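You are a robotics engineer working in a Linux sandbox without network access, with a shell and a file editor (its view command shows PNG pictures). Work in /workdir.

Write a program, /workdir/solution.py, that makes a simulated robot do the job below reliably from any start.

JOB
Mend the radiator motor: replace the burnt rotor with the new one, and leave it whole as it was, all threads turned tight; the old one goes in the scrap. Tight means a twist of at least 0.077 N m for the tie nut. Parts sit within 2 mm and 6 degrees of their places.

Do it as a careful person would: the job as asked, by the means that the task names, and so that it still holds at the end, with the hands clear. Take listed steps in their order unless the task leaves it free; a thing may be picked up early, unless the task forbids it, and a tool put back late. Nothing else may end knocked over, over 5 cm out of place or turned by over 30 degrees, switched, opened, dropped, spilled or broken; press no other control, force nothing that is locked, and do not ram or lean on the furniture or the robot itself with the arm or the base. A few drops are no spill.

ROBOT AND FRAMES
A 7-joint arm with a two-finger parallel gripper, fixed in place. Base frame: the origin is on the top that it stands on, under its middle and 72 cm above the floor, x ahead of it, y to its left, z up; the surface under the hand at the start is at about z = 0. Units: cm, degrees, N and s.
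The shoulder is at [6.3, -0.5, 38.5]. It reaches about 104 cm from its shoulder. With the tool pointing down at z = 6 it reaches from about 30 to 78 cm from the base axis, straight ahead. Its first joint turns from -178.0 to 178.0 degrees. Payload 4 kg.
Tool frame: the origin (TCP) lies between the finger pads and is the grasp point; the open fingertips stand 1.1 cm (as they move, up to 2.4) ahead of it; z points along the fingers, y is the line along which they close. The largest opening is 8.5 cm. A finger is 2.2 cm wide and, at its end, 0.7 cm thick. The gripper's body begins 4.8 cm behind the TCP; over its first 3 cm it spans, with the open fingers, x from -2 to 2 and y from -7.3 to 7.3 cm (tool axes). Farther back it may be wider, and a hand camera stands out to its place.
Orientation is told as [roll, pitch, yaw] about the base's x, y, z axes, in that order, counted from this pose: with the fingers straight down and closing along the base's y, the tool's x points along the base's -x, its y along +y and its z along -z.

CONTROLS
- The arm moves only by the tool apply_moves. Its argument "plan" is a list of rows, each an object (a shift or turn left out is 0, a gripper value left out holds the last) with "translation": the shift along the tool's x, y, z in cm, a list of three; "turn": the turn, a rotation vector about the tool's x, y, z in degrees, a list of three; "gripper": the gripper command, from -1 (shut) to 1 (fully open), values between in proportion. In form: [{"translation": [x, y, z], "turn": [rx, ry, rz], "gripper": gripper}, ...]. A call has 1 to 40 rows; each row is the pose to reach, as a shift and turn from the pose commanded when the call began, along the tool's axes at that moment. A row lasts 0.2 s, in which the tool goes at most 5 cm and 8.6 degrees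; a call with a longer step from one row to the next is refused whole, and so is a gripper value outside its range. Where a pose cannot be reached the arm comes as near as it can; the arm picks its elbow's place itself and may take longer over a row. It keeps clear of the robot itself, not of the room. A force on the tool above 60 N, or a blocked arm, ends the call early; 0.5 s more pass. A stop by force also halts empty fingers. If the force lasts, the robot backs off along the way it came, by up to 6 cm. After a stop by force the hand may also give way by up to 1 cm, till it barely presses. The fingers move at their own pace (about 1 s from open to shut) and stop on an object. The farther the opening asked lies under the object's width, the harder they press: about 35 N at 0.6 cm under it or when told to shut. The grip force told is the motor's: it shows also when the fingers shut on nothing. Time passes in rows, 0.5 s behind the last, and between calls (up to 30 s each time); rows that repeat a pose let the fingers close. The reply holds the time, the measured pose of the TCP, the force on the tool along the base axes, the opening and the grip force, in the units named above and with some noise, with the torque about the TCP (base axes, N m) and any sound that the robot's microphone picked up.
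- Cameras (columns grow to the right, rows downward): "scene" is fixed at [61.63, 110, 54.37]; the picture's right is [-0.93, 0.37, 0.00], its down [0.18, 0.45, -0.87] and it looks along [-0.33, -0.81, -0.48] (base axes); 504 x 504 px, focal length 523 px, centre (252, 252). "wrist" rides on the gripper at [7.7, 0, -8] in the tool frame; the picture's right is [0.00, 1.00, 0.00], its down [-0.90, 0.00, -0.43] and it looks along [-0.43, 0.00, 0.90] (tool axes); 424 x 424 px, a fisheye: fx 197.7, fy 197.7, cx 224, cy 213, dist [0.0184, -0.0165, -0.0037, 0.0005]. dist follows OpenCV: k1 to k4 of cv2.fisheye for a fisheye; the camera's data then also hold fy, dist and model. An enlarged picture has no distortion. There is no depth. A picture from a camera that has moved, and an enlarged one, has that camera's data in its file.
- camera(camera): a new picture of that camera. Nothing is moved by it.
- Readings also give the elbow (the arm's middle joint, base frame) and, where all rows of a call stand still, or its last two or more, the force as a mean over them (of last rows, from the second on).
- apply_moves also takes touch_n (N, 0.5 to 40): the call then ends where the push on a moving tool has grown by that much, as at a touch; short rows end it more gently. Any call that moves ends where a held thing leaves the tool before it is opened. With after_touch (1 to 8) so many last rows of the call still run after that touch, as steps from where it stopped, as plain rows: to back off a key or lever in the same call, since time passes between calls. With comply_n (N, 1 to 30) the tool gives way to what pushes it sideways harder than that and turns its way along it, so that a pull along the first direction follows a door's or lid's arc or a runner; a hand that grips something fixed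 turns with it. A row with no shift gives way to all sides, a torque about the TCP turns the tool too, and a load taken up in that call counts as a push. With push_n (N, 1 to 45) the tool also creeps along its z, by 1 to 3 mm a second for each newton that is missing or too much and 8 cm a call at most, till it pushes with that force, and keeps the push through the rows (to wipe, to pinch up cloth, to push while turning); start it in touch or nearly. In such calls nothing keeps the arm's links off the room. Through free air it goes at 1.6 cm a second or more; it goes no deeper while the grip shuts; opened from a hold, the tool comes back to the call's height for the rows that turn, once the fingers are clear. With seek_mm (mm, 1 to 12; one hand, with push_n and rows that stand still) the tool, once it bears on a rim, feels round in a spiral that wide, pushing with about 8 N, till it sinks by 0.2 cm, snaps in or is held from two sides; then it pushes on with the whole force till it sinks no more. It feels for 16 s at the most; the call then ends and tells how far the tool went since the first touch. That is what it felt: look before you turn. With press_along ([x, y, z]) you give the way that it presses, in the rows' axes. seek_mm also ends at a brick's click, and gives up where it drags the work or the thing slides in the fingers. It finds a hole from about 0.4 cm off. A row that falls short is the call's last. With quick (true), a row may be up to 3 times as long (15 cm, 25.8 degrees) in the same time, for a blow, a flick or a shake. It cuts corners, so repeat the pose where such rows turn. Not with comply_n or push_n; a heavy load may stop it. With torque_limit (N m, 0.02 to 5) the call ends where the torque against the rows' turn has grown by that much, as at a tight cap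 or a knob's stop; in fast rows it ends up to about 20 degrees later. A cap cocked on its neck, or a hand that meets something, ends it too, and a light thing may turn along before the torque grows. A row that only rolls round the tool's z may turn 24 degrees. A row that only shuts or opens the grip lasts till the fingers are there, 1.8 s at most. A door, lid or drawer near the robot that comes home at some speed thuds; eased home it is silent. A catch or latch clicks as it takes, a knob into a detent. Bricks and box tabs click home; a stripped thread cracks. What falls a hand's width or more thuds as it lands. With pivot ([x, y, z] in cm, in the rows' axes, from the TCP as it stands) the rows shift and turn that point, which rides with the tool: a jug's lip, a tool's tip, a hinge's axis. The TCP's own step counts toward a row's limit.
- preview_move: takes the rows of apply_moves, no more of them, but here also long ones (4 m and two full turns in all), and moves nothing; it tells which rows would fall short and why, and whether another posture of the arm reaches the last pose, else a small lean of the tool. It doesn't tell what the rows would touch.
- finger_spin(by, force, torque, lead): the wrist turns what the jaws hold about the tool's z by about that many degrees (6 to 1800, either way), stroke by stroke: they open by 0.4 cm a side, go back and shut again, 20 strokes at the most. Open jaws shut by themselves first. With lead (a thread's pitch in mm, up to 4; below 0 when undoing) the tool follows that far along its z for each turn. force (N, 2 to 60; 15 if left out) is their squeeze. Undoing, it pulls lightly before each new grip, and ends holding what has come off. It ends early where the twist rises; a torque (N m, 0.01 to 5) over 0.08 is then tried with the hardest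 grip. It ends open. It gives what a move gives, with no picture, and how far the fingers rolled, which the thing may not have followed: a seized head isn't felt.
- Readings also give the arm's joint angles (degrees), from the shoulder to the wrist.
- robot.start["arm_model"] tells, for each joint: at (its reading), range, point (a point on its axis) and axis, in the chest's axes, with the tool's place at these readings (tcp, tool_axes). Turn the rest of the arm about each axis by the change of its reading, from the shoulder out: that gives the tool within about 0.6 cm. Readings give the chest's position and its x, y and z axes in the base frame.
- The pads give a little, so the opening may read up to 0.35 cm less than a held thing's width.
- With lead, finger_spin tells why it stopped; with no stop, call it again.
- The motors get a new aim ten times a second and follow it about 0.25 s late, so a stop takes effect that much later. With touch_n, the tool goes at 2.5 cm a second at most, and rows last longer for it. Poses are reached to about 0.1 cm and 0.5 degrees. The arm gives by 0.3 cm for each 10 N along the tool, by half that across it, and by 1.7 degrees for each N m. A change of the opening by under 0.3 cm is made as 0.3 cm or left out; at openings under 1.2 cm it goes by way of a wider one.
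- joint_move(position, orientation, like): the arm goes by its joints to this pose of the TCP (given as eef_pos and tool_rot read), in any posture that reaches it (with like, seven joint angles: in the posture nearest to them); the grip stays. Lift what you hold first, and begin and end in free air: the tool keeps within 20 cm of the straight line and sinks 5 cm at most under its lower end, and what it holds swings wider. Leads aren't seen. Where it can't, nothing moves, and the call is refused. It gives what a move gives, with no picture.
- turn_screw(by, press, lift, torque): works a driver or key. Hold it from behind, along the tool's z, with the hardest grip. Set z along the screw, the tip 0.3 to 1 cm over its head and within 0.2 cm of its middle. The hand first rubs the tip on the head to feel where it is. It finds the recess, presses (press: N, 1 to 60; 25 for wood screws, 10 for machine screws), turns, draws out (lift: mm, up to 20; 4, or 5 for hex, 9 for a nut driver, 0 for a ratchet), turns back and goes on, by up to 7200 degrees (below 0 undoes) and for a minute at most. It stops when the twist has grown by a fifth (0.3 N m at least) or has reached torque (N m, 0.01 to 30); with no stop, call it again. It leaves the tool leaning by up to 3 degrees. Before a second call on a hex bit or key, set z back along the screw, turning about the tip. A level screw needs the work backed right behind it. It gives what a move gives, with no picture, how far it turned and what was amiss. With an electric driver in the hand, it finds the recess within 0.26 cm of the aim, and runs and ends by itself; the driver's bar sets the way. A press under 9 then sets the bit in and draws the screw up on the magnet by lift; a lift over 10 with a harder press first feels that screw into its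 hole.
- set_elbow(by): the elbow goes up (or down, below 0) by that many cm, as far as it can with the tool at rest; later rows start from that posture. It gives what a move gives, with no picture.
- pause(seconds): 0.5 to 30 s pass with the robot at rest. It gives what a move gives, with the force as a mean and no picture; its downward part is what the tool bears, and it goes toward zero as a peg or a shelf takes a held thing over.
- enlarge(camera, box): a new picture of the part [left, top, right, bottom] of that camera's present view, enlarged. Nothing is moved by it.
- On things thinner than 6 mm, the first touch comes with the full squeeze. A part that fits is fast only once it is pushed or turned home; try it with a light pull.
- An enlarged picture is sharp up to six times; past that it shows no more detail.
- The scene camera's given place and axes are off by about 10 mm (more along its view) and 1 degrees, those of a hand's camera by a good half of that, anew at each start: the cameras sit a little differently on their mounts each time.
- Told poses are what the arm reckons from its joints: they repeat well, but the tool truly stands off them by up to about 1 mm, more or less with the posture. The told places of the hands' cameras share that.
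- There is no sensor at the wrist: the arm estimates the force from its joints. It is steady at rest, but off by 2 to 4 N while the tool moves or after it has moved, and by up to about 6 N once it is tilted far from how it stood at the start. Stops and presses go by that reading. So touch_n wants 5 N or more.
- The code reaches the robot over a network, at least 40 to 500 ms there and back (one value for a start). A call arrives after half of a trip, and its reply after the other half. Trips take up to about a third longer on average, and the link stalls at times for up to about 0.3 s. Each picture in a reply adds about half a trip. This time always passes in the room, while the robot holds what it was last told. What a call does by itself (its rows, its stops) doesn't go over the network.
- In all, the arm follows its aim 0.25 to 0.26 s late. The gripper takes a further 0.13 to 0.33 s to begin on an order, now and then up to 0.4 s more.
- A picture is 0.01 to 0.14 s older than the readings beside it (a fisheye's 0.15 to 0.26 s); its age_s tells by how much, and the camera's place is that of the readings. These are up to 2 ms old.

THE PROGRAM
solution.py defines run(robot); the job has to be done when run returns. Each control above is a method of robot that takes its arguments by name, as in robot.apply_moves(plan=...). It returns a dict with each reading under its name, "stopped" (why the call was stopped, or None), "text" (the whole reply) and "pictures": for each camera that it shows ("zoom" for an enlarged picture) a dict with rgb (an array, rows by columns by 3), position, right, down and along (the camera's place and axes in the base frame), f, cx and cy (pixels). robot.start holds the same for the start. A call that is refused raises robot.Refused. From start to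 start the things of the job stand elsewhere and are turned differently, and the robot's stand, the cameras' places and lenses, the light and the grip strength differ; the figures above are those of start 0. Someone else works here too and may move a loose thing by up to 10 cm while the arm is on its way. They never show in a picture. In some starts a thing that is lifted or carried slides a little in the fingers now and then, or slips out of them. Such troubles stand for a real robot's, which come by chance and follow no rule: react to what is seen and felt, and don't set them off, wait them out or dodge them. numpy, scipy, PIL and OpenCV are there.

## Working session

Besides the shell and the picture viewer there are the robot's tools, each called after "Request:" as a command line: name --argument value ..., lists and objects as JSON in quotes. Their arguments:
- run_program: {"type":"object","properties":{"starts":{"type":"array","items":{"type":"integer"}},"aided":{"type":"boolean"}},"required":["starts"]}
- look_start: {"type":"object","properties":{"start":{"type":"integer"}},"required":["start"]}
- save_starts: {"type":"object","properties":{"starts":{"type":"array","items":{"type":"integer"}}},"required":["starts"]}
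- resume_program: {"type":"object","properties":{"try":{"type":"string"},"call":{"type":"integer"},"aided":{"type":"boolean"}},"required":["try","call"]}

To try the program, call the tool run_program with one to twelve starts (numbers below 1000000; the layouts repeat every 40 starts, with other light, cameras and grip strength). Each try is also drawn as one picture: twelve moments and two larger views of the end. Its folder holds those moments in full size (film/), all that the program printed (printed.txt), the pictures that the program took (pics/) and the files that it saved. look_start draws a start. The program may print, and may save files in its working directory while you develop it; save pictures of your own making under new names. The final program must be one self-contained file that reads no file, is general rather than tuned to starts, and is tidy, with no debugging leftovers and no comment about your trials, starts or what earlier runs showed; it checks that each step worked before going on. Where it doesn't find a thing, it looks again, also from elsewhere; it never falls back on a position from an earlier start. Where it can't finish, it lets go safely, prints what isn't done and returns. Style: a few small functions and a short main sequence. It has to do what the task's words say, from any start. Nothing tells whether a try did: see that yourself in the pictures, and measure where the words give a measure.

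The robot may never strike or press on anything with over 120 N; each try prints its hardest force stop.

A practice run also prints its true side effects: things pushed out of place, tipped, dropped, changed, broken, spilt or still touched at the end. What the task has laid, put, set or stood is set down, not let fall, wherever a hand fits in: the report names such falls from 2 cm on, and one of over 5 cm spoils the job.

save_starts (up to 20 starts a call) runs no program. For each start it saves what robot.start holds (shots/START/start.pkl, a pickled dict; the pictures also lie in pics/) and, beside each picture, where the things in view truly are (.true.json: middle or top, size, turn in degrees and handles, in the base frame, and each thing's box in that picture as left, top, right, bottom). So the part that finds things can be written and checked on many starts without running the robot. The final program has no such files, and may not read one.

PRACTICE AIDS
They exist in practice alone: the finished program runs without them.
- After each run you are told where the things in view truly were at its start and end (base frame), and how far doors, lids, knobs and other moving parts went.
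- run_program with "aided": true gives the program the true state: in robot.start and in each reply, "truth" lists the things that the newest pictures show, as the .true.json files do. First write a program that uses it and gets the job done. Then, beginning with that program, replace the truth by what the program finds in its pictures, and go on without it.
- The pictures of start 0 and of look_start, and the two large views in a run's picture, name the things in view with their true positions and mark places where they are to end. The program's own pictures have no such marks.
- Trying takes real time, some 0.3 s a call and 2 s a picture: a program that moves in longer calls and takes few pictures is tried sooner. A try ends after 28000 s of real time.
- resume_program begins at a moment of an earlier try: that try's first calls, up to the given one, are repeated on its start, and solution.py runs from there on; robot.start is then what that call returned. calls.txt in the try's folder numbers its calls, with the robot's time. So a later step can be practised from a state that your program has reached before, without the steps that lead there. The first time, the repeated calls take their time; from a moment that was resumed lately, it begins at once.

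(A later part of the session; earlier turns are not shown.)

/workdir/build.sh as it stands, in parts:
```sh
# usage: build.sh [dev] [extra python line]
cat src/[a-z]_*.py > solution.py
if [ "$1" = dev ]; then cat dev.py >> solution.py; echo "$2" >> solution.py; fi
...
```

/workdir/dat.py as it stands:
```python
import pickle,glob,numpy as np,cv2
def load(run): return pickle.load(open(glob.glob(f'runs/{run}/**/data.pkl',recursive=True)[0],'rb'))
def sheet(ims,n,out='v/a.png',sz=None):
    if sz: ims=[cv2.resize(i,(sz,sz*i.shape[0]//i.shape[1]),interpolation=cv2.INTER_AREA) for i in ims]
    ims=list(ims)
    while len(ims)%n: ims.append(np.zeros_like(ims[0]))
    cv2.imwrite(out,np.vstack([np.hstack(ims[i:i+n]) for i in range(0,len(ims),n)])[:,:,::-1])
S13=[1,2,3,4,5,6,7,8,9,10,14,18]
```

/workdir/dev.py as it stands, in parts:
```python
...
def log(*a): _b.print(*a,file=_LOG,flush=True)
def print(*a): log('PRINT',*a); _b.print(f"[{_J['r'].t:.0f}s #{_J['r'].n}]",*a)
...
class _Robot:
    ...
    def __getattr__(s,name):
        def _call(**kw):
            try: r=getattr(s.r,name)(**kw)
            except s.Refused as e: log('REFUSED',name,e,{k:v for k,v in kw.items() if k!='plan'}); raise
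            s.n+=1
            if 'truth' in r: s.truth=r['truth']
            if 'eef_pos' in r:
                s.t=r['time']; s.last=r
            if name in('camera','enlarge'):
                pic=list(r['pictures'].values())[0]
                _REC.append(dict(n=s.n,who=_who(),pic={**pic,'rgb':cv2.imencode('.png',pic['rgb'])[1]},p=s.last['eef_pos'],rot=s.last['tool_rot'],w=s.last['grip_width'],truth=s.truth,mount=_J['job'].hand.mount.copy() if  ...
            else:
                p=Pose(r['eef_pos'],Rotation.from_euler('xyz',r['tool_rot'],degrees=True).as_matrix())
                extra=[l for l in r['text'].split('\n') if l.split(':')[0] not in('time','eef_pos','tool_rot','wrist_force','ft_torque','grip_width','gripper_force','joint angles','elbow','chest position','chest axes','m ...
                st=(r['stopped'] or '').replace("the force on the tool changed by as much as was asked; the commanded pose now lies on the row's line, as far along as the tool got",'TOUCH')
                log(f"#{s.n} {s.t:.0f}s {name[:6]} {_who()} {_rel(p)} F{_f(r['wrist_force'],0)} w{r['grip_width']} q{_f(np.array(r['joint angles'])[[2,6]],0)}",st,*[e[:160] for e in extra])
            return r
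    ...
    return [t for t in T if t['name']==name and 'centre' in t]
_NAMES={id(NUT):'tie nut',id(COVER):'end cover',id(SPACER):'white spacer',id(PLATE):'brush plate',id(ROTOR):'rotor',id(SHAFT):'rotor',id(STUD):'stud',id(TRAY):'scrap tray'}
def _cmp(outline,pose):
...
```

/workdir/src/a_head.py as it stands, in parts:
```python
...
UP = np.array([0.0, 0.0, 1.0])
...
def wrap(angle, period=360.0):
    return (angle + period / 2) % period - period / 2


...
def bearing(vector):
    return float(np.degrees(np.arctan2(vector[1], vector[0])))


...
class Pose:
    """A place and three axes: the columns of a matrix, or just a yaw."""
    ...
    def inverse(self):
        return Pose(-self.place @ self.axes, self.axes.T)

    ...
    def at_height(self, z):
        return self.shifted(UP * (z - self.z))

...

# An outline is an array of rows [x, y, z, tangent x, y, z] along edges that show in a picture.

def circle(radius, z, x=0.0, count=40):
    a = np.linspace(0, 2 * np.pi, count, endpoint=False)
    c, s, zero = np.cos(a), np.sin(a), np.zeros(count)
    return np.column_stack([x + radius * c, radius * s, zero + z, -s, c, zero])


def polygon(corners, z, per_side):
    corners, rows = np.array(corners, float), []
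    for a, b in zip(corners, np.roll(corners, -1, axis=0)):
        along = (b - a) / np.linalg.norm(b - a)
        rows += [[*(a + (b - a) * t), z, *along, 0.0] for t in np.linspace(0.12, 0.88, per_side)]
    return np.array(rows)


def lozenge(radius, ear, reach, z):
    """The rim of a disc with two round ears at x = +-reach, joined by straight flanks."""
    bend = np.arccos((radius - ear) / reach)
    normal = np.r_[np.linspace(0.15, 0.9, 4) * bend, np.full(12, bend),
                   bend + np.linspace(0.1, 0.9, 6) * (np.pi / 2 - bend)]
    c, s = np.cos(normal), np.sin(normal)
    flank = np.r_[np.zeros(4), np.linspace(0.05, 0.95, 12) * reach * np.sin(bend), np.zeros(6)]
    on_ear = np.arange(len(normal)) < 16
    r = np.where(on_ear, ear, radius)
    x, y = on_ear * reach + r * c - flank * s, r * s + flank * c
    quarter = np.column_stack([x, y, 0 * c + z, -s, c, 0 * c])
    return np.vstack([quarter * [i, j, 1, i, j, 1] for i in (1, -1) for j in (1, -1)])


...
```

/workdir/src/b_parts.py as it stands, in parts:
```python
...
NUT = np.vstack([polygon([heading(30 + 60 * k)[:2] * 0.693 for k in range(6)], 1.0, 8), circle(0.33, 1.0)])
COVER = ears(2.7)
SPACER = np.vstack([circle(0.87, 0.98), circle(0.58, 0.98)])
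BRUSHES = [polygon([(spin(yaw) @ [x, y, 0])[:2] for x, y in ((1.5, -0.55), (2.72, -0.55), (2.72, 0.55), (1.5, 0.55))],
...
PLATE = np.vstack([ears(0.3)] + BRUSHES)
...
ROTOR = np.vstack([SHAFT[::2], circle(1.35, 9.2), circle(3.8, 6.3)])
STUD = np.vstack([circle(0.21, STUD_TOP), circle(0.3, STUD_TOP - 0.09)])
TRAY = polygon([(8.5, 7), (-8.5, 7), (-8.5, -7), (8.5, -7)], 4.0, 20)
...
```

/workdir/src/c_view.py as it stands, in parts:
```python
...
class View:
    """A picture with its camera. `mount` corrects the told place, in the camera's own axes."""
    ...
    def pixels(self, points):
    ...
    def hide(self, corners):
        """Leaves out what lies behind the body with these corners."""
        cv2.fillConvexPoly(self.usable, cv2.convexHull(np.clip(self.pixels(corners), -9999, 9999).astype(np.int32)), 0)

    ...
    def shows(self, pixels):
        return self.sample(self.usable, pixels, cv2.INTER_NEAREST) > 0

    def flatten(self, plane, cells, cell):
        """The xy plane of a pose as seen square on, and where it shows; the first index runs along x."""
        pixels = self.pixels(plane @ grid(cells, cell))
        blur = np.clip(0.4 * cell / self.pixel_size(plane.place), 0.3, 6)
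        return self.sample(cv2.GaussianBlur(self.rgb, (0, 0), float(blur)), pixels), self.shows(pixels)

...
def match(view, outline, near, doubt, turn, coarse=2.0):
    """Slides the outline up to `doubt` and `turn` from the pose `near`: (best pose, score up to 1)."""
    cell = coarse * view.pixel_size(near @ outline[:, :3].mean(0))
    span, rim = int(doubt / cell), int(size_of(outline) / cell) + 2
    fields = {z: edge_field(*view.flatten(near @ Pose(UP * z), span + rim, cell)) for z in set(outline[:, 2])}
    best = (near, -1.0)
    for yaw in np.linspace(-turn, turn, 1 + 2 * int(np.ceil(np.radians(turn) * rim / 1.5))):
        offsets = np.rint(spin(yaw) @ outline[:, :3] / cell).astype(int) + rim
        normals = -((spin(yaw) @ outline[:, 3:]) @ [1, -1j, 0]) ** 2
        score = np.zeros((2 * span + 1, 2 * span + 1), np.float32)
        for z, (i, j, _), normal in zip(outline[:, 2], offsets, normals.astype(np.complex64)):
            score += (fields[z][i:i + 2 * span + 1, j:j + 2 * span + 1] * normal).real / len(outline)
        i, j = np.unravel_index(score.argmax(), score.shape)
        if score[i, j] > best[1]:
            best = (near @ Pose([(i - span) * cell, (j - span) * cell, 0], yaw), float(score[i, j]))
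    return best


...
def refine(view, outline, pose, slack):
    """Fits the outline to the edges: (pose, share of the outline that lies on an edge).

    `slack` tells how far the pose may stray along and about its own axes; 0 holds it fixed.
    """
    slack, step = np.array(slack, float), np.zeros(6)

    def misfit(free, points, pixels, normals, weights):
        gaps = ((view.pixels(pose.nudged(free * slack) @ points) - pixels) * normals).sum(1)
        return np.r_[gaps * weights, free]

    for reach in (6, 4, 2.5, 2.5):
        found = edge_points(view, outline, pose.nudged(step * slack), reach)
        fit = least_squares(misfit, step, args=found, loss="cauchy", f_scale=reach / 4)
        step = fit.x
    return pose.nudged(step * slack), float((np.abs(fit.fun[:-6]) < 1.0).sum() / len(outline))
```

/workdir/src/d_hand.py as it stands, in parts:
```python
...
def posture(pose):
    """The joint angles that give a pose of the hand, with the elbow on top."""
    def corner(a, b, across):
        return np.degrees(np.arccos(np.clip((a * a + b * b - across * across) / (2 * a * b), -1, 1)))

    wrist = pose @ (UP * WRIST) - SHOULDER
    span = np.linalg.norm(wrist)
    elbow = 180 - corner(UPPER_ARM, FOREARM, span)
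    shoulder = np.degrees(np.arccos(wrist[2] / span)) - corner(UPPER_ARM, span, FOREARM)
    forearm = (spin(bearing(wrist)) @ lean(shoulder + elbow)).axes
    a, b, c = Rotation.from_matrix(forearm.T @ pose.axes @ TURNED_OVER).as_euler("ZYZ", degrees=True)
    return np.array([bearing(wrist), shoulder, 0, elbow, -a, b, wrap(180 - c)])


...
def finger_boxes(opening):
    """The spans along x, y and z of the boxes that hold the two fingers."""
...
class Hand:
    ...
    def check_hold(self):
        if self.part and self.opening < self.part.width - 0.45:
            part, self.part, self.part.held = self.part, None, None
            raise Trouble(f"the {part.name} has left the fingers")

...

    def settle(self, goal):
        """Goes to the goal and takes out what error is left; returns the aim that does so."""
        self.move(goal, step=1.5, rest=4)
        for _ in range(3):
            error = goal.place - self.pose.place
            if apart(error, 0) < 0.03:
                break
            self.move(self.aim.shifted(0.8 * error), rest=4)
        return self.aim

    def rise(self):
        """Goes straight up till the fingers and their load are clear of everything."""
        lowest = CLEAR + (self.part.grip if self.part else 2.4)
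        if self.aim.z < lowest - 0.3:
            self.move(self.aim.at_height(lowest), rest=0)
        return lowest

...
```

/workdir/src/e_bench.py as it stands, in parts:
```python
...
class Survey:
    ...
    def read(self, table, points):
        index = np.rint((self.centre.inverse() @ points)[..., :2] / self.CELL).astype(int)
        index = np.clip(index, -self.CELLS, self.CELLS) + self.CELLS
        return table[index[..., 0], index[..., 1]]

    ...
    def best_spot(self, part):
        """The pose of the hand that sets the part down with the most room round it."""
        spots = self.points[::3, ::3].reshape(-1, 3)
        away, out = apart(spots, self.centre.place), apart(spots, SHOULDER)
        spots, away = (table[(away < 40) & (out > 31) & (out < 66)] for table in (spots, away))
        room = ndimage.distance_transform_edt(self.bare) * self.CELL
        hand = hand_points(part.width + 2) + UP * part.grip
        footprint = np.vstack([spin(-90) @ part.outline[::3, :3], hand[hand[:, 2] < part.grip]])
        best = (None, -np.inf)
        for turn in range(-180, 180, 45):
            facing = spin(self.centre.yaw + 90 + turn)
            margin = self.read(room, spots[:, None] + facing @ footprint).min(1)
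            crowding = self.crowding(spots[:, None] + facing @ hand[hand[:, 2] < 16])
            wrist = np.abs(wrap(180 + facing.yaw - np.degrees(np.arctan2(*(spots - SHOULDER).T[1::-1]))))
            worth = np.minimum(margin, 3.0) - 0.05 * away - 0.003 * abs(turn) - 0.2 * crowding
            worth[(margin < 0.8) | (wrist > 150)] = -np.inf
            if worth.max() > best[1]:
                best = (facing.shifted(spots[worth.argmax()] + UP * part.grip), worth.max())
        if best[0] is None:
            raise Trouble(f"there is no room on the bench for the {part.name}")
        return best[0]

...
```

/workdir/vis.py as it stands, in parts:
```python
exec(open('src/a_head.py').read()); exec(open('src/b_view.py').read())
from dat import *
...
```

```bash
cd /workdir; grep -h "=====\|^mount\|^real" runs/015_start3/log.txt | tr '\n' ';'; echo;  awk '/===== fit spacer/,/===== fit end/' runs/015_start3/log.txt | cut -c1-170 | head -48
```

```text
===== find_motor real 0;mount [0.14 -0.08 -0.95 0.01 -0.24 -0.27] motor [51.17 23.05 0.00] 179.9;===== park first tie nut real 37;===== park second tie nut real 348;===== park end cover real 631;===== park spacer real 668;===== park brush plate real 695;===== scrap burnt rotor real 725;===== fit new rotor real 758;===== fit brush plate real 785;===== fit spacer real 809;===== fit end cover real 917;real 1167.3928496837616;
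===== fit spacer real 809
#310 895s apply_ move<rise<fly m[0.02 2.50 19.91] y90.0 t0.2 F[1 1 -0] w8.5 q[-1 65]  joints allow a turn about the tool's z of: [290.0, -160.0]
#311 898s joint_ fly<take_survey<fit m[0.03 0.00 38.00] y90.0 t0.2 F[2 -0 -0] w8.5 q[-1 63] 
#312 899s apply_ move<fly<take_survey m[0.01 0.02 37.96] y90.0 t0.2 F[2 -0 0] w8.5 q[-1 63]  joints allow a turn about the tool's z of: [280.0, -150.0]
#314 902s apply_ grip<hover<locate m[0.02 0.02 37.97] y90.0 t0.2 F[2 -0 0] w3.36 q[-1 63]  joints allow a turn about the tool's z of: [280.0, -150.0]
#315 904s joint_ fly<hover<locate m[-9.61 -10.08 19.80] y75.1 t0.3 F[1 0 0] w3.36 q[0 44] 
#316 906s apply_ move<fly<hover m[-9.56 -10.03 7.29] y75.1 t0.2 F[1 1 1] w3.36 q[-0 44]  joints allow a turn about the tool's z of: [250.0, -160.0]
   match #317 measure<hover<locate white spacer score 0.89 m[-10.14 -12.50 0.28] y44.9 t0.0
   refine share 0.74 m[-10.18 -12.56 0.46] y44.9 t0.0 white spacer err[-0.28 -0.29 0.46] dyaw-0.2 ttilt0
#318 908s apply_ move<rise<fly m[-9.55 -9.99 19.87] y75.2 t0.2 F[2 1 0] w3.36 q[-1 43]  joints allow a turn about the tool's z of: [240.0, -150.0]
#319 910s joint_ fly<straddle<pick m[-10.18 -12.59 19.91] y34.9 t0.1 F[2 -0 0] w3.36 q[-0 2] 
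#320 913s apply_ move<fly<straddle m[-10.17 -12.56 4.63] y34.9 t0.1 F[0 1 1] w3.36 q[-0 2]  joints allow a turn about the tool's z of: [200.0, -200.0]
#321 914s apply_ grip<straddle<pick m[-10.18 -12.57 4.64] y34.9 t0.1 F[0 1 1] w3.36 q[-0 2]  joints allow a turn about the tool's z of: [200.0, -200.0]
#322 915s apply_ move<settle<straddle m[-10.18 -12.57 4.64] y34.9 t0.1 F[0 1 1] w3.36 q[-0 2]  joints allow a turn about the tool's z of: [200.0, -200.0]
#323 917s apply_ move<straddle<pick m[-10.21 -12.58 3.14] y34.9 t0.1 F[1 1 2] w3.36 q[-0 2]  joints allow a turn about the tool's z of: [200.0, -200.0]
#324 919s apply_ grip<pick<fit m[-10.22 -12.59 3.16] y34.9 t0.1 F[1 1 2] w1.75 q[-0 2]  joints allow a turn about the tool's z of: [200.0, -200.0]
#325 921s apply_ move<pick<fit m[-10.22 -12.58 6.72] y34.9 t0.1 F[0 1 -1] w1.75 q[-0 2]  joints allow a turn about the tool's z of: [200.0, -200.0]
#326 923s apply_ move<rise<fly m[-10.19 -12.51 20.17] y34.9 t0.2 F[1 0 -2] w1.75 q[-1 2]  joints allow a turn about the tool's z of: [200.0, -190.0]
#327 927s joint_ fly<insert<fit m[-0.02 4.98 20.17] y89.7 t0.2 F[2 1 0] w1.75 q[-0 68] 
#328 928s apply_ move<fly<insert m[-0.01 4.99 17.49] y89.7 t0.2 F[-0 0 1] w1.75 q[-0 68]  joints allow a turn about the tool's z of: [300.0, -160.0]
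   match #329 measure<measure_seat<insert rotor score 0.82 m[0.03 -0.05 1.60] y0.0 t0.0
   refine share 0.96 m[0.02 -0.05 1.60] y0.0 t0.0 rotor err[-0.15 -0.10 -0.00] dyaw-88.1 ttilt0
   match #330 measure<measure_in_hand<insert white spacer score 0.40 m[-0.13 4.90 14.79] y-0.3 t0.1
   refine share 0.50 m[-0.11 5.32 14.23] y-0.3 t0.4 white spacer err[-0.18 -0.03 -0.17] dyaw79.6 ttilt0
#331 930s apply_ move<insert<fit m[0.13 -0.42 17.43] y90.2 t0.3 F[1 -1 1] w1.75 q[-0 62]  joints allow a turn about the tool's z of: [290.0, -160.0]
#332 931s apply_ move<settle<insert m[0.14 -0.43 16.23] y90.1 t0.3 F[-0 -0 1] w1.75 q[-0 62]  joints allow a turn about the tool's z of: [290.0, -160.0]
#333 933s apply_ move<settle<insert m[0.14 -0.43 16.24] y90.1 t0.3 F[-0 0 1] w1.75 q[-0 62]  joints allow a turn about the tool's z of: [290.0, -160.0]
#334 934s apply_ move<settle<insert m[0.14 -0.32 16.24] y90.1 t0.3 F[0 1 1] w1.75 q[-1 62]  joints allow a turn about the tool's z of: [290.0, -160.0]
#335 936s apply_ move<settle<insert m[0.14 -0.32 16.24] y90.1 t0.3 F[0 1 1] w1.75 q[-1 62]  joints allow a turn about the tool's z of: [290.0, -160.0]
#336 938s apply_ move<lower<insert m[0.16 -0.33 14.85] y90.1 t0.3 F[1 -1 1] w1.75 q[-1 62]  joints allow a turn about the tool's z of: [290.0, -160.0]
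#337 940s apply_ move<lower<insert m[0.14 -0.34 13.95] y90.1 t0.2 F[0 0 5] w1.75 q[-1 62]  joints allow a turn about the tool's z of: [290.0, -160.0]
#338 942s apply_ grip<let_go<fit m[0.15 -0.34 13.95] y90.1 t0.3 F[1 1 1] w3.39 q[-1 62]  joints allow a turn about the tool's z of: [290.0, -160.0]
#339 944s apply_ move<let_go<fit m[0.20 -0.37 15.57] y90.2 t0.3 F[1 1 -1] w3.39 q[-1 62]  joints allow a turn about the tool's z of: [290.0, -160.0]
#340 945s apply_ grip<hover<fit m[0.19 -0.36 15.56] y90.1 t0.3 F[1 1 -1] w3.39 q[-1 62]  joints allow a turn about the tool's z of: [290.0, -160.0]
#341 946s apply_ move<rise<fly m[0.19 -0.31 19.91] y90.1 t0.3 F[1 1 -1] w3.39 q[-1 62]  joints allow a turn about the tool's z of: [290.0, -160.0]
#342 946s joint_ fly<hover<fit m[-0.01 2.46 19.90] y90.1 t0.2 F[1 1 -0] w3.39 q[-0 66] 
#343 948s apply_ move<fly<hover m[0.03 2.57 17.85] y90.1 t0.3 F[1 1 1] w3.39 q[-0 66]  joints allow a turn about the tool's z of: [290.0, -160.0]
   match #344 measure<hover<fit white spacer score 0.73 m[0.03 -0.11 10.80] y0.0 t0.0
   refine share 0.78 m[0.01 -0.26 11.27] y0.0 t0.0 white spacer err[-0.16 -0.31 0.47] dyaw78.9 ttilt0
PRINT fit: the spacer does not sit in its place
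#345 950s apply_ grip m[-0.02 2.53 17.82] y90.1 t0.2 F[1 0 1] w4.41 q[-0 66]  joints allow a turn about the tool's z of: [290.0, -160.0]
#346 950s apply_ move<rise<fly m[0.01 2.50 19.93] y90.1 t0.2 F[-0 1 -1] w4.41 q[-1 66]  joints allow a turn about the tool's z of: [290.0, -160.0]
#347 953s joint_ fly<take_survey<fit m[-0.02 -0.02 37.99] y90.1 t0.1 F[-0 1 -2] w4.41 q[-2 62] 
#348 954s apply_ move<fly<take_survey m[-0.02 -0.01 37.97] y90.1 t0.1 F[-1 1 -2] w4.41 q[-2 62]  joints allow a turn about the tool's z of: [280.0, -150.0]
#350 956s apply_ grip<hover<locate m[-0.02 -0.01 37.96] y90.1 t0.1 F[-1 1 -2] w3.39 q[-2 62]  joints allow a turn about the tool's z of: [280.0, -150.0]
#351 958s joint_ fly<hover<locate m[0.01 2.28 19.85] y90.1 t0.1 F[1 1 2] w3.39 q[-1 65] 
#352 960s apply_ move<fly<hover m[0.00 2.24 18.26] y90.1 t0.1 F[0 0 1] w3.39 q[-1 65]  joints allow a turn about the tool's z of: [290.0, -160.0]
   match #353 measure<hover<locate white spacer score 0.79 m[0.01 -0.26 11.27] y0.0 t0.0
```

```bash
cd /workdir; sed -i "s/if l.split(':')\[0\] not in(/if not l.startswith(('joints allow','stopped')) and l.split(':')[0] not in(/" dev.py
cat > rec.py <<'E'
import glob,pickle,json,time
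for f in sorted(glob.glob('src/[a-z]_*.py')): exec(open(f).read())
from dat import sheet
np.set_printoptions(precision=3,suppress=True,linewidth=170)
OUT={'tie nut':NUT,'end cover':COVER,'white spacer':SPACER,'brush plate':PLATE,'rotor':ROTOR,'stud':STUD,'scrap tray':TRAY}
def recs(run):
    D=pickle.load(open(f'runs/{run}/data.pkl','rb'))
    for d in D:
        d['pic']['rgb']=cv2.imdecode(d['pic']['rgb'],1); d['run']=run
        d['hand']=Pose(d['p'],Rotation.from_euler('xyz',d['rot'],degrees=True).as_matrix())
    return D
def allrecs(pat): return [d for r in sorted(glob.glob('runs/'+pat)) for d in recs(r[5:])]
def view(d):
    v=View(d['pic'],d['mount'])
    for box in finger_boxes(d['w']): v.hide(d['hand']@list(product(*box)))
    return v
def draw(v,outline,pose,col=(255,0,255),im=None):
    if im is None:
        im=v.picture['rgb'].copy(); e=v.usable^cv2.erode(v.usable,np.ones((3,3),np.uint8)); im[e>0]=(0,255,255)
    for u,w in np.clip(v.pixels(pose@outline[:,:3]),-999,999): cv2.circle(im,(int((u-.5)*16),int((w-.5)*16)),14,col,-1,cv2.LINE_AA,4)
    return im
def label(im,t):
    im=np.ascontiguousarray(im); cv2.putText(im,t,(3,14),0,0.5,(0,0,0),3); cv2.putText(im,t,(3,14),0,0.5,(255,255,0),1); return im
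def shown(d):
    v=view(d); im=draw(v,NUT[:0],Pose([0,0,0])); t=f"{d['run'][9:]}#{d['n']} {d['who'].split('<')[1] if '<' in d['who'] else d['who']}"
    if d['fits']:
        f=d['fits'][-1]; o=OUT.get(f[1]); t+=' '+' '.join(f'{g[6]:.2f}' for g in d['fits'][-2:])
        if o is not None: im=draw(v,o,Pose(f[4],f[5]),im=im)
    return label(im,t)
def tru(d,name,near=None):
    T=[t for t in d['truth'] if t['name']==name and 'centre' in t]
    if not T: return None
    return T[0] if near is None else min(T,key=lambda t:np.linalg.norm(np.array(t['centre'])-near))
E
cat > t8.py <<'E'
from rec import *
D=recs('015_start3'); 
ims=[shown(d) for d in D if d['fits'] and 'calibrate' not in d['who'] and 120<d['n']<420]
print(len(ims)); sheet(ims[:30],6,sz=300)
E
python t8.py; grep -B3 -A12 "===== park end cover" runs/015_start7/log.txt | cut -c1-120 | tail -3;  grep -B6 "PRINT" runs/015_start7/log.txt | cut -c1-130 | head -12
```

```text
35
   refine share 0.77 m[-19.59 11.65 5.05] y90.2 t0.4 tie nut err[0.07 0.07 -0.05] dyaw0.3 ttilt0
#122 590s apply_ move<park m[-19.71 11.58 5.12] y179.9 t0.4 F[-1 0 1] w1.2 q[0 -15]  joints allow a turn about the tool's z of: [3
#123 591s apply_ move<lower<park m[-19.70 11.58 3.46] y179.9 t0.4 F[-0 0 1] w1.2 q[0 -15]  joints allow a turn about the tool's z 
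#124 593s apply_ move<lower<park m[-19.66 11.60 2.62] y179.9 t0.4 F[1 1 1] w1.2 q[0 -15] stopped in row 8: TOUCH joints allow a tu
#125 595s apply_ grip<let_go<park m[-19.66 11.60 2.61] y179.9 t0.4 F[1 1 0] w2.83 q[0 -15]  joints allow a turn about the tool's z
#126 596s apply_ move<let_go<park m[-19.67 11.58 4.43] y179.9 t0.4 F[-1 0 0] w2.83 q[0 -15]  joints allow a turn about the tool's 
PRINT park: a place is out of the arm's reach
#127 597s apply_ grip m[-19.68 11.58 4.43] y179.9 t0.4 F[-1 0 0] w3.85 q[0 -15]  joints allow a turn about the tool's z of: [250.0
#128 599s apply_ move<rise<fly m[-19.63 11.55 19.97] y180.0 t0.6 F[-2 0 -1] w3.85 q[0 -15]  joints allow a turn about the tool's z
#129 603s joint_ fly<take_survey<park m[0.02 -0.01 38.02] y90.1 t0.1 F[-1 -0 -0] w3.85 q[-0 -86] 
#130 605s apply_ move<fly<take_survey m[0.02 0.02 38.00] y90.2 t0.0 F[-1 -0 -0] w3.85 q[-0 -86]  joints allow a turn about the too
PRINT park: a place is out of the arm's reach
```

View /workdir/v/a.png

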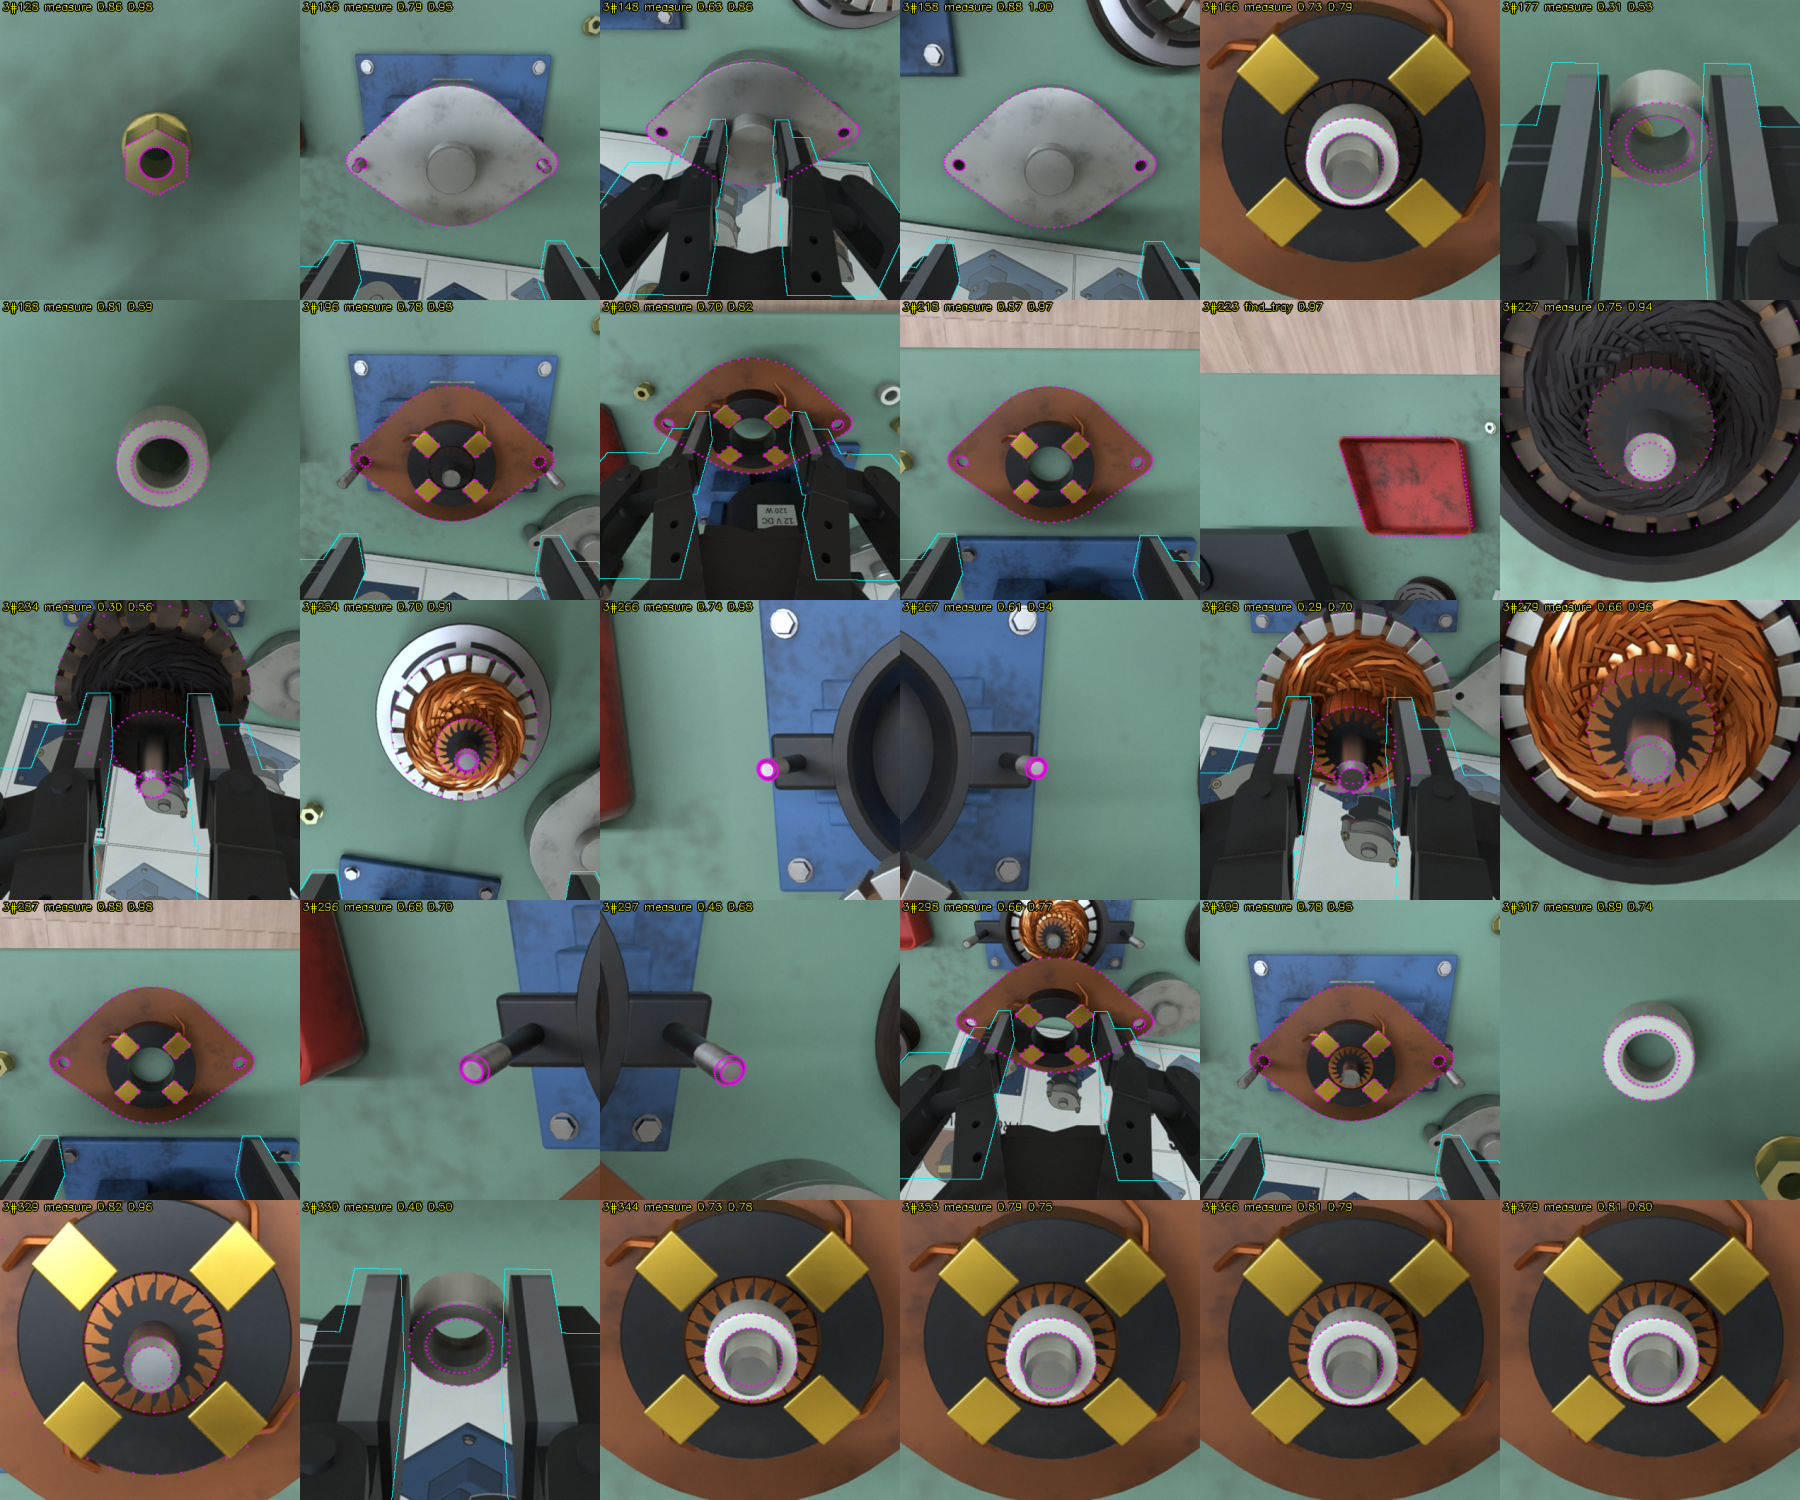

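```bash
cd /workdir; cat > t9.py <<'E'
from rec import *
D=allrecs('015_*'); ims=[]
for d in D:
    if d['fits'] and d['fits'][-1][1]=='white spacer' and len(ims)<8 and d['n']<340:
        v=view(d); t=tru(d,'white spacer'); f=d['fits'][-1]; P=Pose(f[4],f[5]); c=v.pixels(P@UP).astype(int)
        c=np.clip(c,110,314); im=v.picture['rgb'][c[1]-110:c[1]+110,c[0]-110:c[0]+110]; ims.append(label(cv2.resize(im,(440,440),interpolation=cv2.INTER_CUBIC),f"{d['run']} {d['n']}"))
sheet(ims,4)
E
python t9.py
```

```text
(no output)
```

View /workdir/v/a.png

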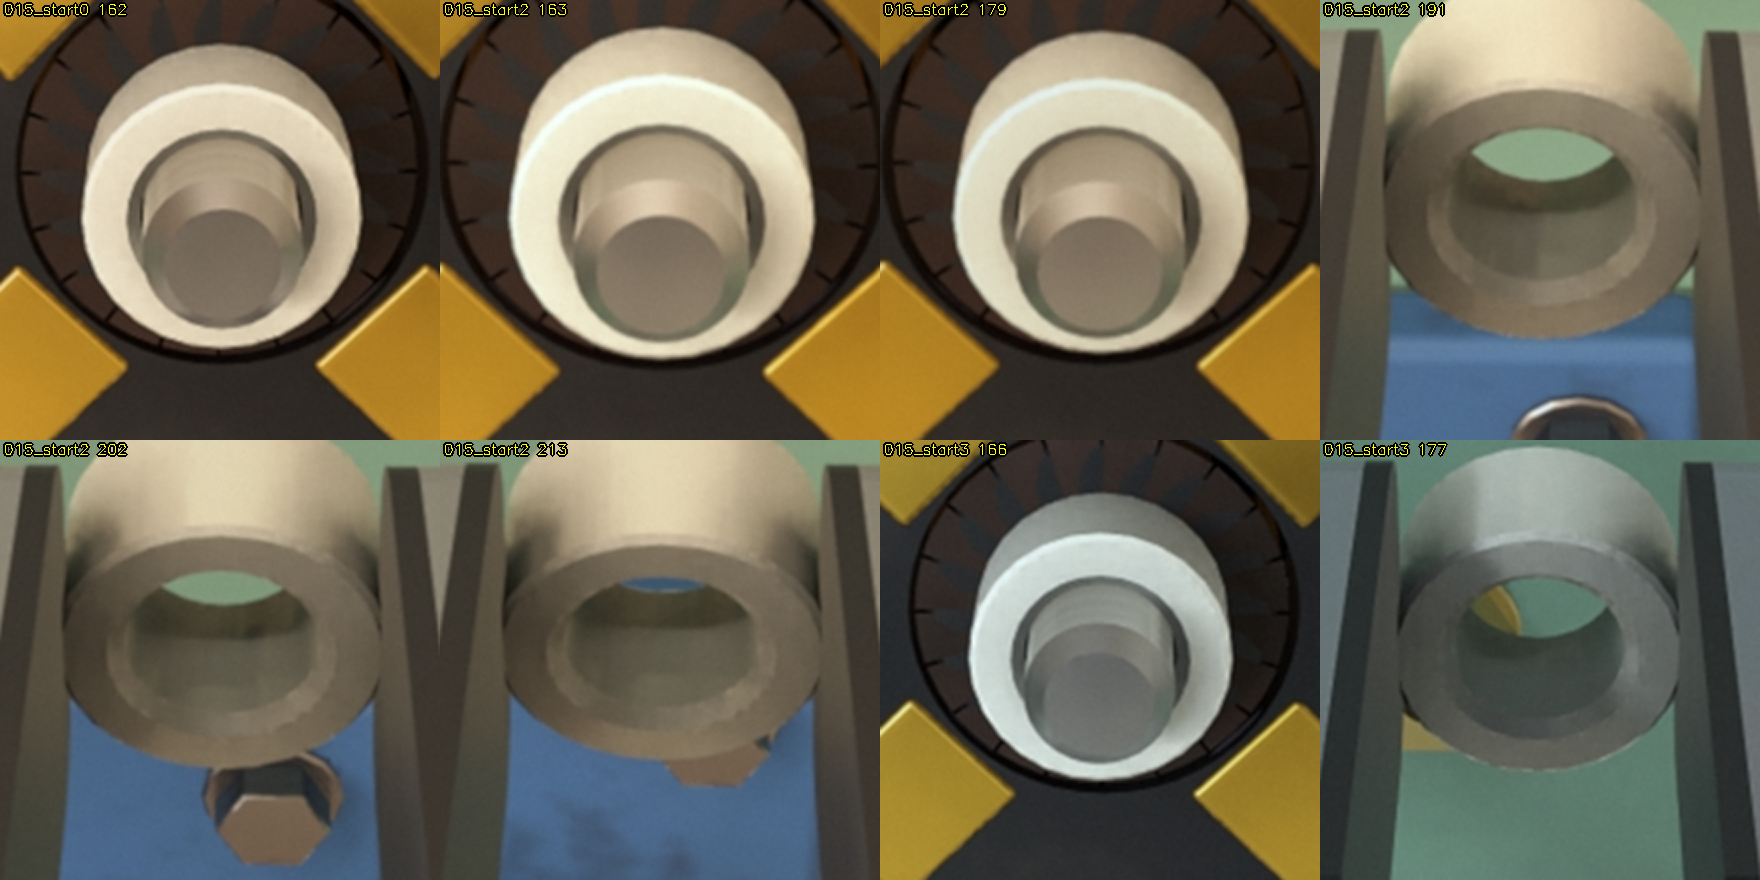

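```bash
cd /workdir; cat > lg.sh <<'E'
# lg.sh run from to [width] : compact log
awk "/$2/,/$3/" runs/$1/log.txt | sed -e "s/ *joints allow.*//" -e 's/apply_ move<//' -e 's/apply_ //' -e 's/measure<//' | grep -v "${5:-^#[0-9]* [0-9]*s \(rise\|grip<hover\|joint_\|fly\|settle\)}" | cut -c1-${4:-130}
E
sh lg.sh 015_start3 "===== park end cover" "===== fit spacer" 125 | grep -v "match\|grip<straddle\|let_go"
```

```text
===== park end cover real 631
   refine share 0.95 m[-0.02 -0.00 9.60] y-0.1 t0.0 end cover err[-0.20 -0.05 -0.00] dyaw-0.2 ttilt0
#142 609s straddle<pick m[0.00 0.04 14.88] y90.1 t0.1 F[2 0 2] w4.65 q[-1 63]
#143 610s grip<pick<park m[0.03 0.04 14.89] y90.1 t0.1 F[1 0 2] w3.01 q[-1 63]
#144 613s pick<park m[-0.02 0.06 19.66] y90.1 t0.2 F[1 2 -3] w3.01 q[-1 62]
   refine share 0.86 m[-14.86 11.54 5.00] y0.0 t0.2 end cover err[-0.21 -0.08 0.10] dyaw-0.1 ttilt0
#149 620s park m[-14.64 11.74 7.71] y90.1 t0.1 F[1 1 0] w3.01 q[-1 79]
#150 622s lower<park m[-14.68 11.66 6.08] y90.1 t0.1 F[-0 0 0] w3.01 q[-1 78]
#151 624s lower<park m[-14.69 11.63 5.36] y90.1 t0.1 F[1 1 1] w3.01 q[-1 78] stopped in row 10: TOUCH
   refine share 1.00 m[-14.81 11.58 0.03] y-0.1 t0.0 end cover err[-0.16 -0.04 0.03] dyaw-0.2 ttilt0
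===== park spacer real 668
   refine share 0.79 m[-0.00 -0.22 11.29] y0.0 t0.0 white spacer err[-0.18 -0.27 0.49] dyaw-0.1 ttilt0
#171 652s straddle<pick m[0.01 -0.26 13.97] y90.0 t0.1 F[1 -0 3] w3.36 q[0 63]
#172 654s grip<pick<park m[0.01 -0.26 13.98] y90.0 t0.1 F[0 -0 3] w1.78 q[0 63]
#173 656s pick<park m[-0.03 -0.19 16.26] y90.0 t0.1 F[1 0 -0] w1.78 q[-0 63]
   refine share 0.53 m[-10.22 -12.35 4.68] y44.8 t1.3 white spacer err[-0.12 -0.17 0.08] dyaw-0.3 ttilt1
#178 663s park m[-9.68 -12.46 5.53] y134.9 t1.1 F[0 1 2] w1.78 q[-1 100]
#179 665s lower<park m[-9.71 -12.50 3.77] y134.8 t1.1 F[1 1 2] w1.78 q[-2 100]
#180 668s lower<park m[-9.78 -12.56 3.17] y134.9 t1.0 F[-1 -0 6] w1.78 q[-2 100]
#181 669s lower<park m[-9.79 -12.57 3.17] y134.9 t1.0 F[-1 -0 6] w1.78 q[-2 100]
   refine share 0.59 m[-10.22 -12.42 0.28] y44.9 t0.0 white spacer err[-0.32 -0.15 0.28] dyaw-0.2 ttilt0
===== park brush plate real 695
   refine share 0.93 m[-0.02 -0.01 9.19] y-0.0 t0.0 brush plate err[-0.20 -0.06 -0.11] dyaw-0.1 ttilt0
#202 707s straddle<pick m[-0.01 -0.04 11.81] y90.1 t0.1 F[-0 0 1] w7.0 q[-1 63]
#203 709s grip<pick<park m[0.04 -0.05 11.83] y90.1 t0.1 F[0 -0 1] w5.39 q[-1 63]
#204 712s pick<park m[-0.06 -0.02 16.98] y90.2 t0.1 F[1 0 -1] w5.39 q[-1 62]
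   refine share 0.82 m[1.91 -12.50 5.07] y0.0 t0.1 brush plate err[-0.18 -0.16 -0.03] dyaw-0.1 ttilt0
#209 718s park m[2.13 -12.40 5.08] y90.1 t0.1 F[2 0 2] w5.39 q[-1 50]
#210 720s lower<park m[2.14 -12.37 3.34] y90.1 t0.1 F[0 0 2] w5.39 q[-1 50]
#211 722s lower<park m[2.00 -12.45 2.57] y90.1 t0.2 F[-0 -0 6] w5.39 q[-1 50]
   refine share 0.97 m[1.88 -12.44 -0.03] y0.0 t0.0 brush plate err[-0.22 -0.10 -0.03] dyaw-0.1 ttilt0
===== scrap burnt rotor real 725
   refine share 0.94 m[-0.00 -0.06 1.63] y0.0 t0.0 rotor err[-0.18 -0.11 0.03] dyaw-0.1 ttilt0
#230 750s straddle<pick m[-0.01 -0.06 11.84] y90.1 t0.2 F[1 -0 2] w4.3 q[-1 63]
#231 752s grip<pick<scrap m[0.03 -0.05 11.84] y90.1 t0.2 F[0 -0 2] w2.69 q[-1 63]
#232 754s pick<scrap m[-0.03 -0.11 16.45] y90.1 t0.2 F[1 -1 -4] w2.69 q[-1 62]
   refine share 0.56 m[-0.00 0.04 17.40] y0.1 t0.7 rotor err[-0.13 -0.04 0.00] dyaw-0.0 ttilt1
#238 776s lower<scrap m[24.63 -7.98 8.90] y-74.7 t55.6 F[1 0 -6] w2.69 q[4 -161] stopped in row 19: TOUCH
#239 777s lower<scrap m[24.67 -8.07 8.77] y-74.6 t55.7 F[1 -0 -5] w2.69 q[5 -161] stopped in row 4: TOUCH
#240 778s lower<scrap m[24.67 -8.01 7.61] y-74.7 t55.9 F[2 0 -1] w2.69 q[5 -161]
#241 781s lower<scrap m[24.71 -8.07 6.86] y-74.7 t55.9 F[2 0 -2] w2.69 q[5 -161] stopped in row 9: TOUCH
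===== fit new rotor real 758
   refine share 0.91 m[-21.73 0.77 -0.03] y-179.9 t0.0 rotor err[-0.21 -0.04 -0.03] dyaw-7.0 ttilt0
#260 820s straddle<pick m[-21.42 0.77 10.40] y10.4 t9.9 F[0 0 1] w4.38 q[2 -9]
#261 822s grip<pick<fit m[-21.45 0.76 10.39] y10.4 t10.0 F[1 1 1] w2.62 q[2 -9]
#262 824s pick<fit m[-21.38 0.87 14.25] y10.4 t9.9 F[2 0 -5] w2.62 q[2 -9]
   refine share 0.93 m[5.65 -0.00 -0.00] y0.0 t0.0 stud
   refine share 0.94 m[-5.71 -0.01 -0.00] y0.0 t0.0 stud
   refine share 0.70 m[-0.13 4.96 13.96] y-0.3 t0.3 rotor err[-0.17 -0.09 -0.04] dyaw-87.4 ttilt1
#269 836s insert<fit m[0.11 0.32 24.32] y90.0 t9.8 F[1 0 -5] w2.62 q[-1 76]
#271 841s lower<insert m[0.13 0.23 12.72] y90.0 t9.8 F[1 2 -4] w2.62 q[-3 80]
#272 843s lower<insert m[0.13 0.21 11.99] y90.0 t9.8 F[1 1 -1] w2.62 q[-3 80] stopped in row 9: TOUCH
   refine share 0.96 m[0.03 -0.06 1.65] y0.0 t0.0 rotor err[-0.15 -0.11 0.05] dyaw-88.1 ttilt0
===== fit brush plate real 785
   refine share 0.98 m[1.87 -12.41 -0.02] y0.0 t0.0 brush plate err[-0.23 -0.06 -0.02] dyaw-0.1 ttilt0
#290 868s straddle<pick m[1.85 -12.45 2.62] y89.9 t0.2 F[0 0 1] w7.0 q[-1 50]
#291 870s grip<pick<fit m[1.85 -12.46 2.64] y90.0 t0.2 F[0 0 1] w5.39 q[-1 50]
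#292 873s pick<fit m[1.92 -12.42 6.68] y90.0 t0.2 F[2 0 -2] w5.39 q[-1 50]
   refine share 0.70 m[5.67 -0.02 -0.01] y0.0 t0.0 stud
   refine share 0.68 m[-5.67 -0.02 -0.01] y0.0 t0.0 stud
   refine share 0.77 m[-0.10 4.90 14.81] y0.1 t0.1 brush plate err[-0.16 -0.15 0.01] dyaw-0.0 ttilt0
#299 879s insert<fit m[0.17 -0.02 17.40] y90.0 t0.0 F[1 0 -0] w5.39 q[0 63]
#301 884s lower<insert m[0.13 -0.03 12.77] y90.0 t0.1 F[0 1 1] w5.39 q[-0 63]
#302 886s lower<insert m[0.13 -0.06 11.88] y90.0 t0.2 F[1 -1 5] w5.39 q[-0 63]
   refine share 0.95 m[0.01 -0.04 9.21] y0.0 t0.0 brush plate err[-0.16 -0.09 -0.09] dyaw-0.1 ttilt0
===== fit spacer real 809
```

```bash
cd /workdir; python - <<'E'
import re
def sub(f,a,b,n=1):
    s=open(f).read(); assert a in s,(f,a); open(f,'w').write(s.replace(a,b))
f='src/a_head.py'
sub(f,'''# An outline is an array of rows [x, y, z, tangent x, y, z] along edges that show in a picture.

def circle(radius, z, x=0.0, count=40):
    a = np.linspace(0, 2 * np.pi, count, endpoint=False)
    c, s, zero = np.cos(a), np.sin(a), np.zeros(count)
    return np.column_stack([x + radius * c, radius * s, zero + z, -s, c, zero])
''','''# An outline holds the edges of a thing, a row for each point on them: the point, the way that the
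# edge runs there, and the side from which it shows.

def circle(radius, z, x=0.0, count=40, outward=0.0, upward=1.0):
    a = np.linspace(0, 2 * np.pi, count, endpoint=False)
    c, s, zero = np.cos(a), np.sin(a), np.zeros(count)
    return np.column_stack([x + radius * c, radius * s, zero + z, -s, c, zero, outward * c, outward * s, zero + upward])
''')
sub(f,"z, *along, 0.0] for","z, *along, 0, *UP] for")
sub(f,'''-s, c, 0 * c])
    return np.vstack([quarter * [i, j, 1, i, j, 1] for''','''-s, c, 0 * c, np.tile(UP, (len(c), 1))])
    return np.vstack([quarter * np.tile([i, j, 1], 3) for''')
f='src/c_view.py'
sub(f,"outline[:, 3:]","outline[:, 3:6]")
sub(f,'''    def flatten(''','''    def facing(self, outline, pose):
        """The rows of an outline that are turned toward the camera."""
        return outline[(((pose.inverse() @ self.camera.place) - outline[:, :3]) * outline[:, 6:]).sum(1) > 0]

    def flatten(''')
sub(f,'''    cell = coarse * view''','''    outline = view.facing(outline, near)
    cell = coarse * view''')
sub(f,'''    slack, step = np.array(slack, float), np.zeros(6)
''','''    outline, slack, step = view.facing(outline, pose), np.array(slack, float), np.zeros(6)
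''')
f='src/b_parts.py'
sub(f,"SPACER = np.vstack([circle(0.87, 0.98), circle(0.58, 0.98)])","""SPACER = np.vstack([circle(0.895, 0.98), circle(0.62, 1.0), circle(0.895, 0.02, outward=1, upward=-0.05),
                    circle(0.55, 0.07, outward=-1, upward=-0.5)])""")
f='src/d_hand.py'
sub(f,'''    return np.array([bearing(wrist), shoulder, 0, elbow, -a, b, wrap(180 - c)])''','''    if abs(a) > 90:
        a, b, c = wrap(a + 180), -b, c + 180
    return np.array([bearing(wrist), shoulder, 0, elbow, -a, b, wrap(180 - c)])''')
sub(f,"part, self.part, self.part.held = self.part, None, None","part, self.part.held, self.part = self.part, None, None")
s=open(f).read(); s=s[:s.index('    def settle')]+s[s.index('    def rise'):]; open(f,'w').write(s)
sub('src/e_bench.py','(out > 31)','(out > 33)')
E
cat > t10.py <<'E'
from rec import *
D=allrecs('015_*'); ims=[]
for d in D:
    if d['fits'] and d['fits'][-1][1]=='white spacer' and d['n']<345:
        v=view(d); t=tru(d,'white spacer'); f=d['fits'][0]; near=Pose(f[2],f[3]); inh=d['w']<1.9
        near=near.at_height(t['centre'][2]-0.5)
        p,s=match(v,SPACER,near,0.6,0); q,sh=refine(v,SPACER,p,(.5,.5,.3,0,10,0) if 0 else (.5,.5,.3,5*inh,5*inh,0))
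        print(d['run'],d['n'],inh,round(s,2),round(sh,2),q@(UP*.5)-t['centre'],round(q.tilt,1),t['tilt'])
        c=np.clip(v.pixels(q@(UP*.5)).astype(int),125,299); im=draw(v,v.facing(SPACER,q),q)[c[1]-125:c[1]+125,c[0]-125:c[0]+125]; ims.append(label(cv2.resize(im,(400,400),interpolation=cv2.INTER_CUBIC),f"{d['run']} {d['n']}"))
sheet(ims,4)
E
python t10.py
```

```text
015_start0 162 False 0.89 0.88 [ 0.089 -0.029 -0.009] 0.0 0
015_start2 163 False 0.85 0.83 [ 0.029 -0.009  0.04 ] 0.0 0
015_start2 179 False 0.85 0.86 [-0.063  0.022 -0.001] 0.0 0
015_start2 191 True 0.59 0.68 [-0.078 -0.081 -0.04 ] 1.6 0
015_start2 202 True 0.54 0.64 [-0.121 -0.033 -0.077] 0.8 1
015_start2 213 True 0.49 0.65 [-0.067 -0.018 -0.057] 0.6 1
015_start3 166 False 0.88 0.88 [ 0.173  0.07  -0.02 ] 0.0 0
015_start3 177 True 0.44 0.69 [ 0.202  0.038 -0.147] 0.7 1
015_start3 188 False 0.77 0.9 [ 0.238  0.065 -0.022] 0.0 0
015_start3 317 False 0.81 0.97 [ 0.222  0.098 -0.051] 0.0 0
015_start3 330 True 0.49 0.71 [ 0.182  0.06  -0.15 ] 2.2 0
015_start3 344 False 0.84 0.89 [ 0.16   0.114 -0.046] 0.0 0
```

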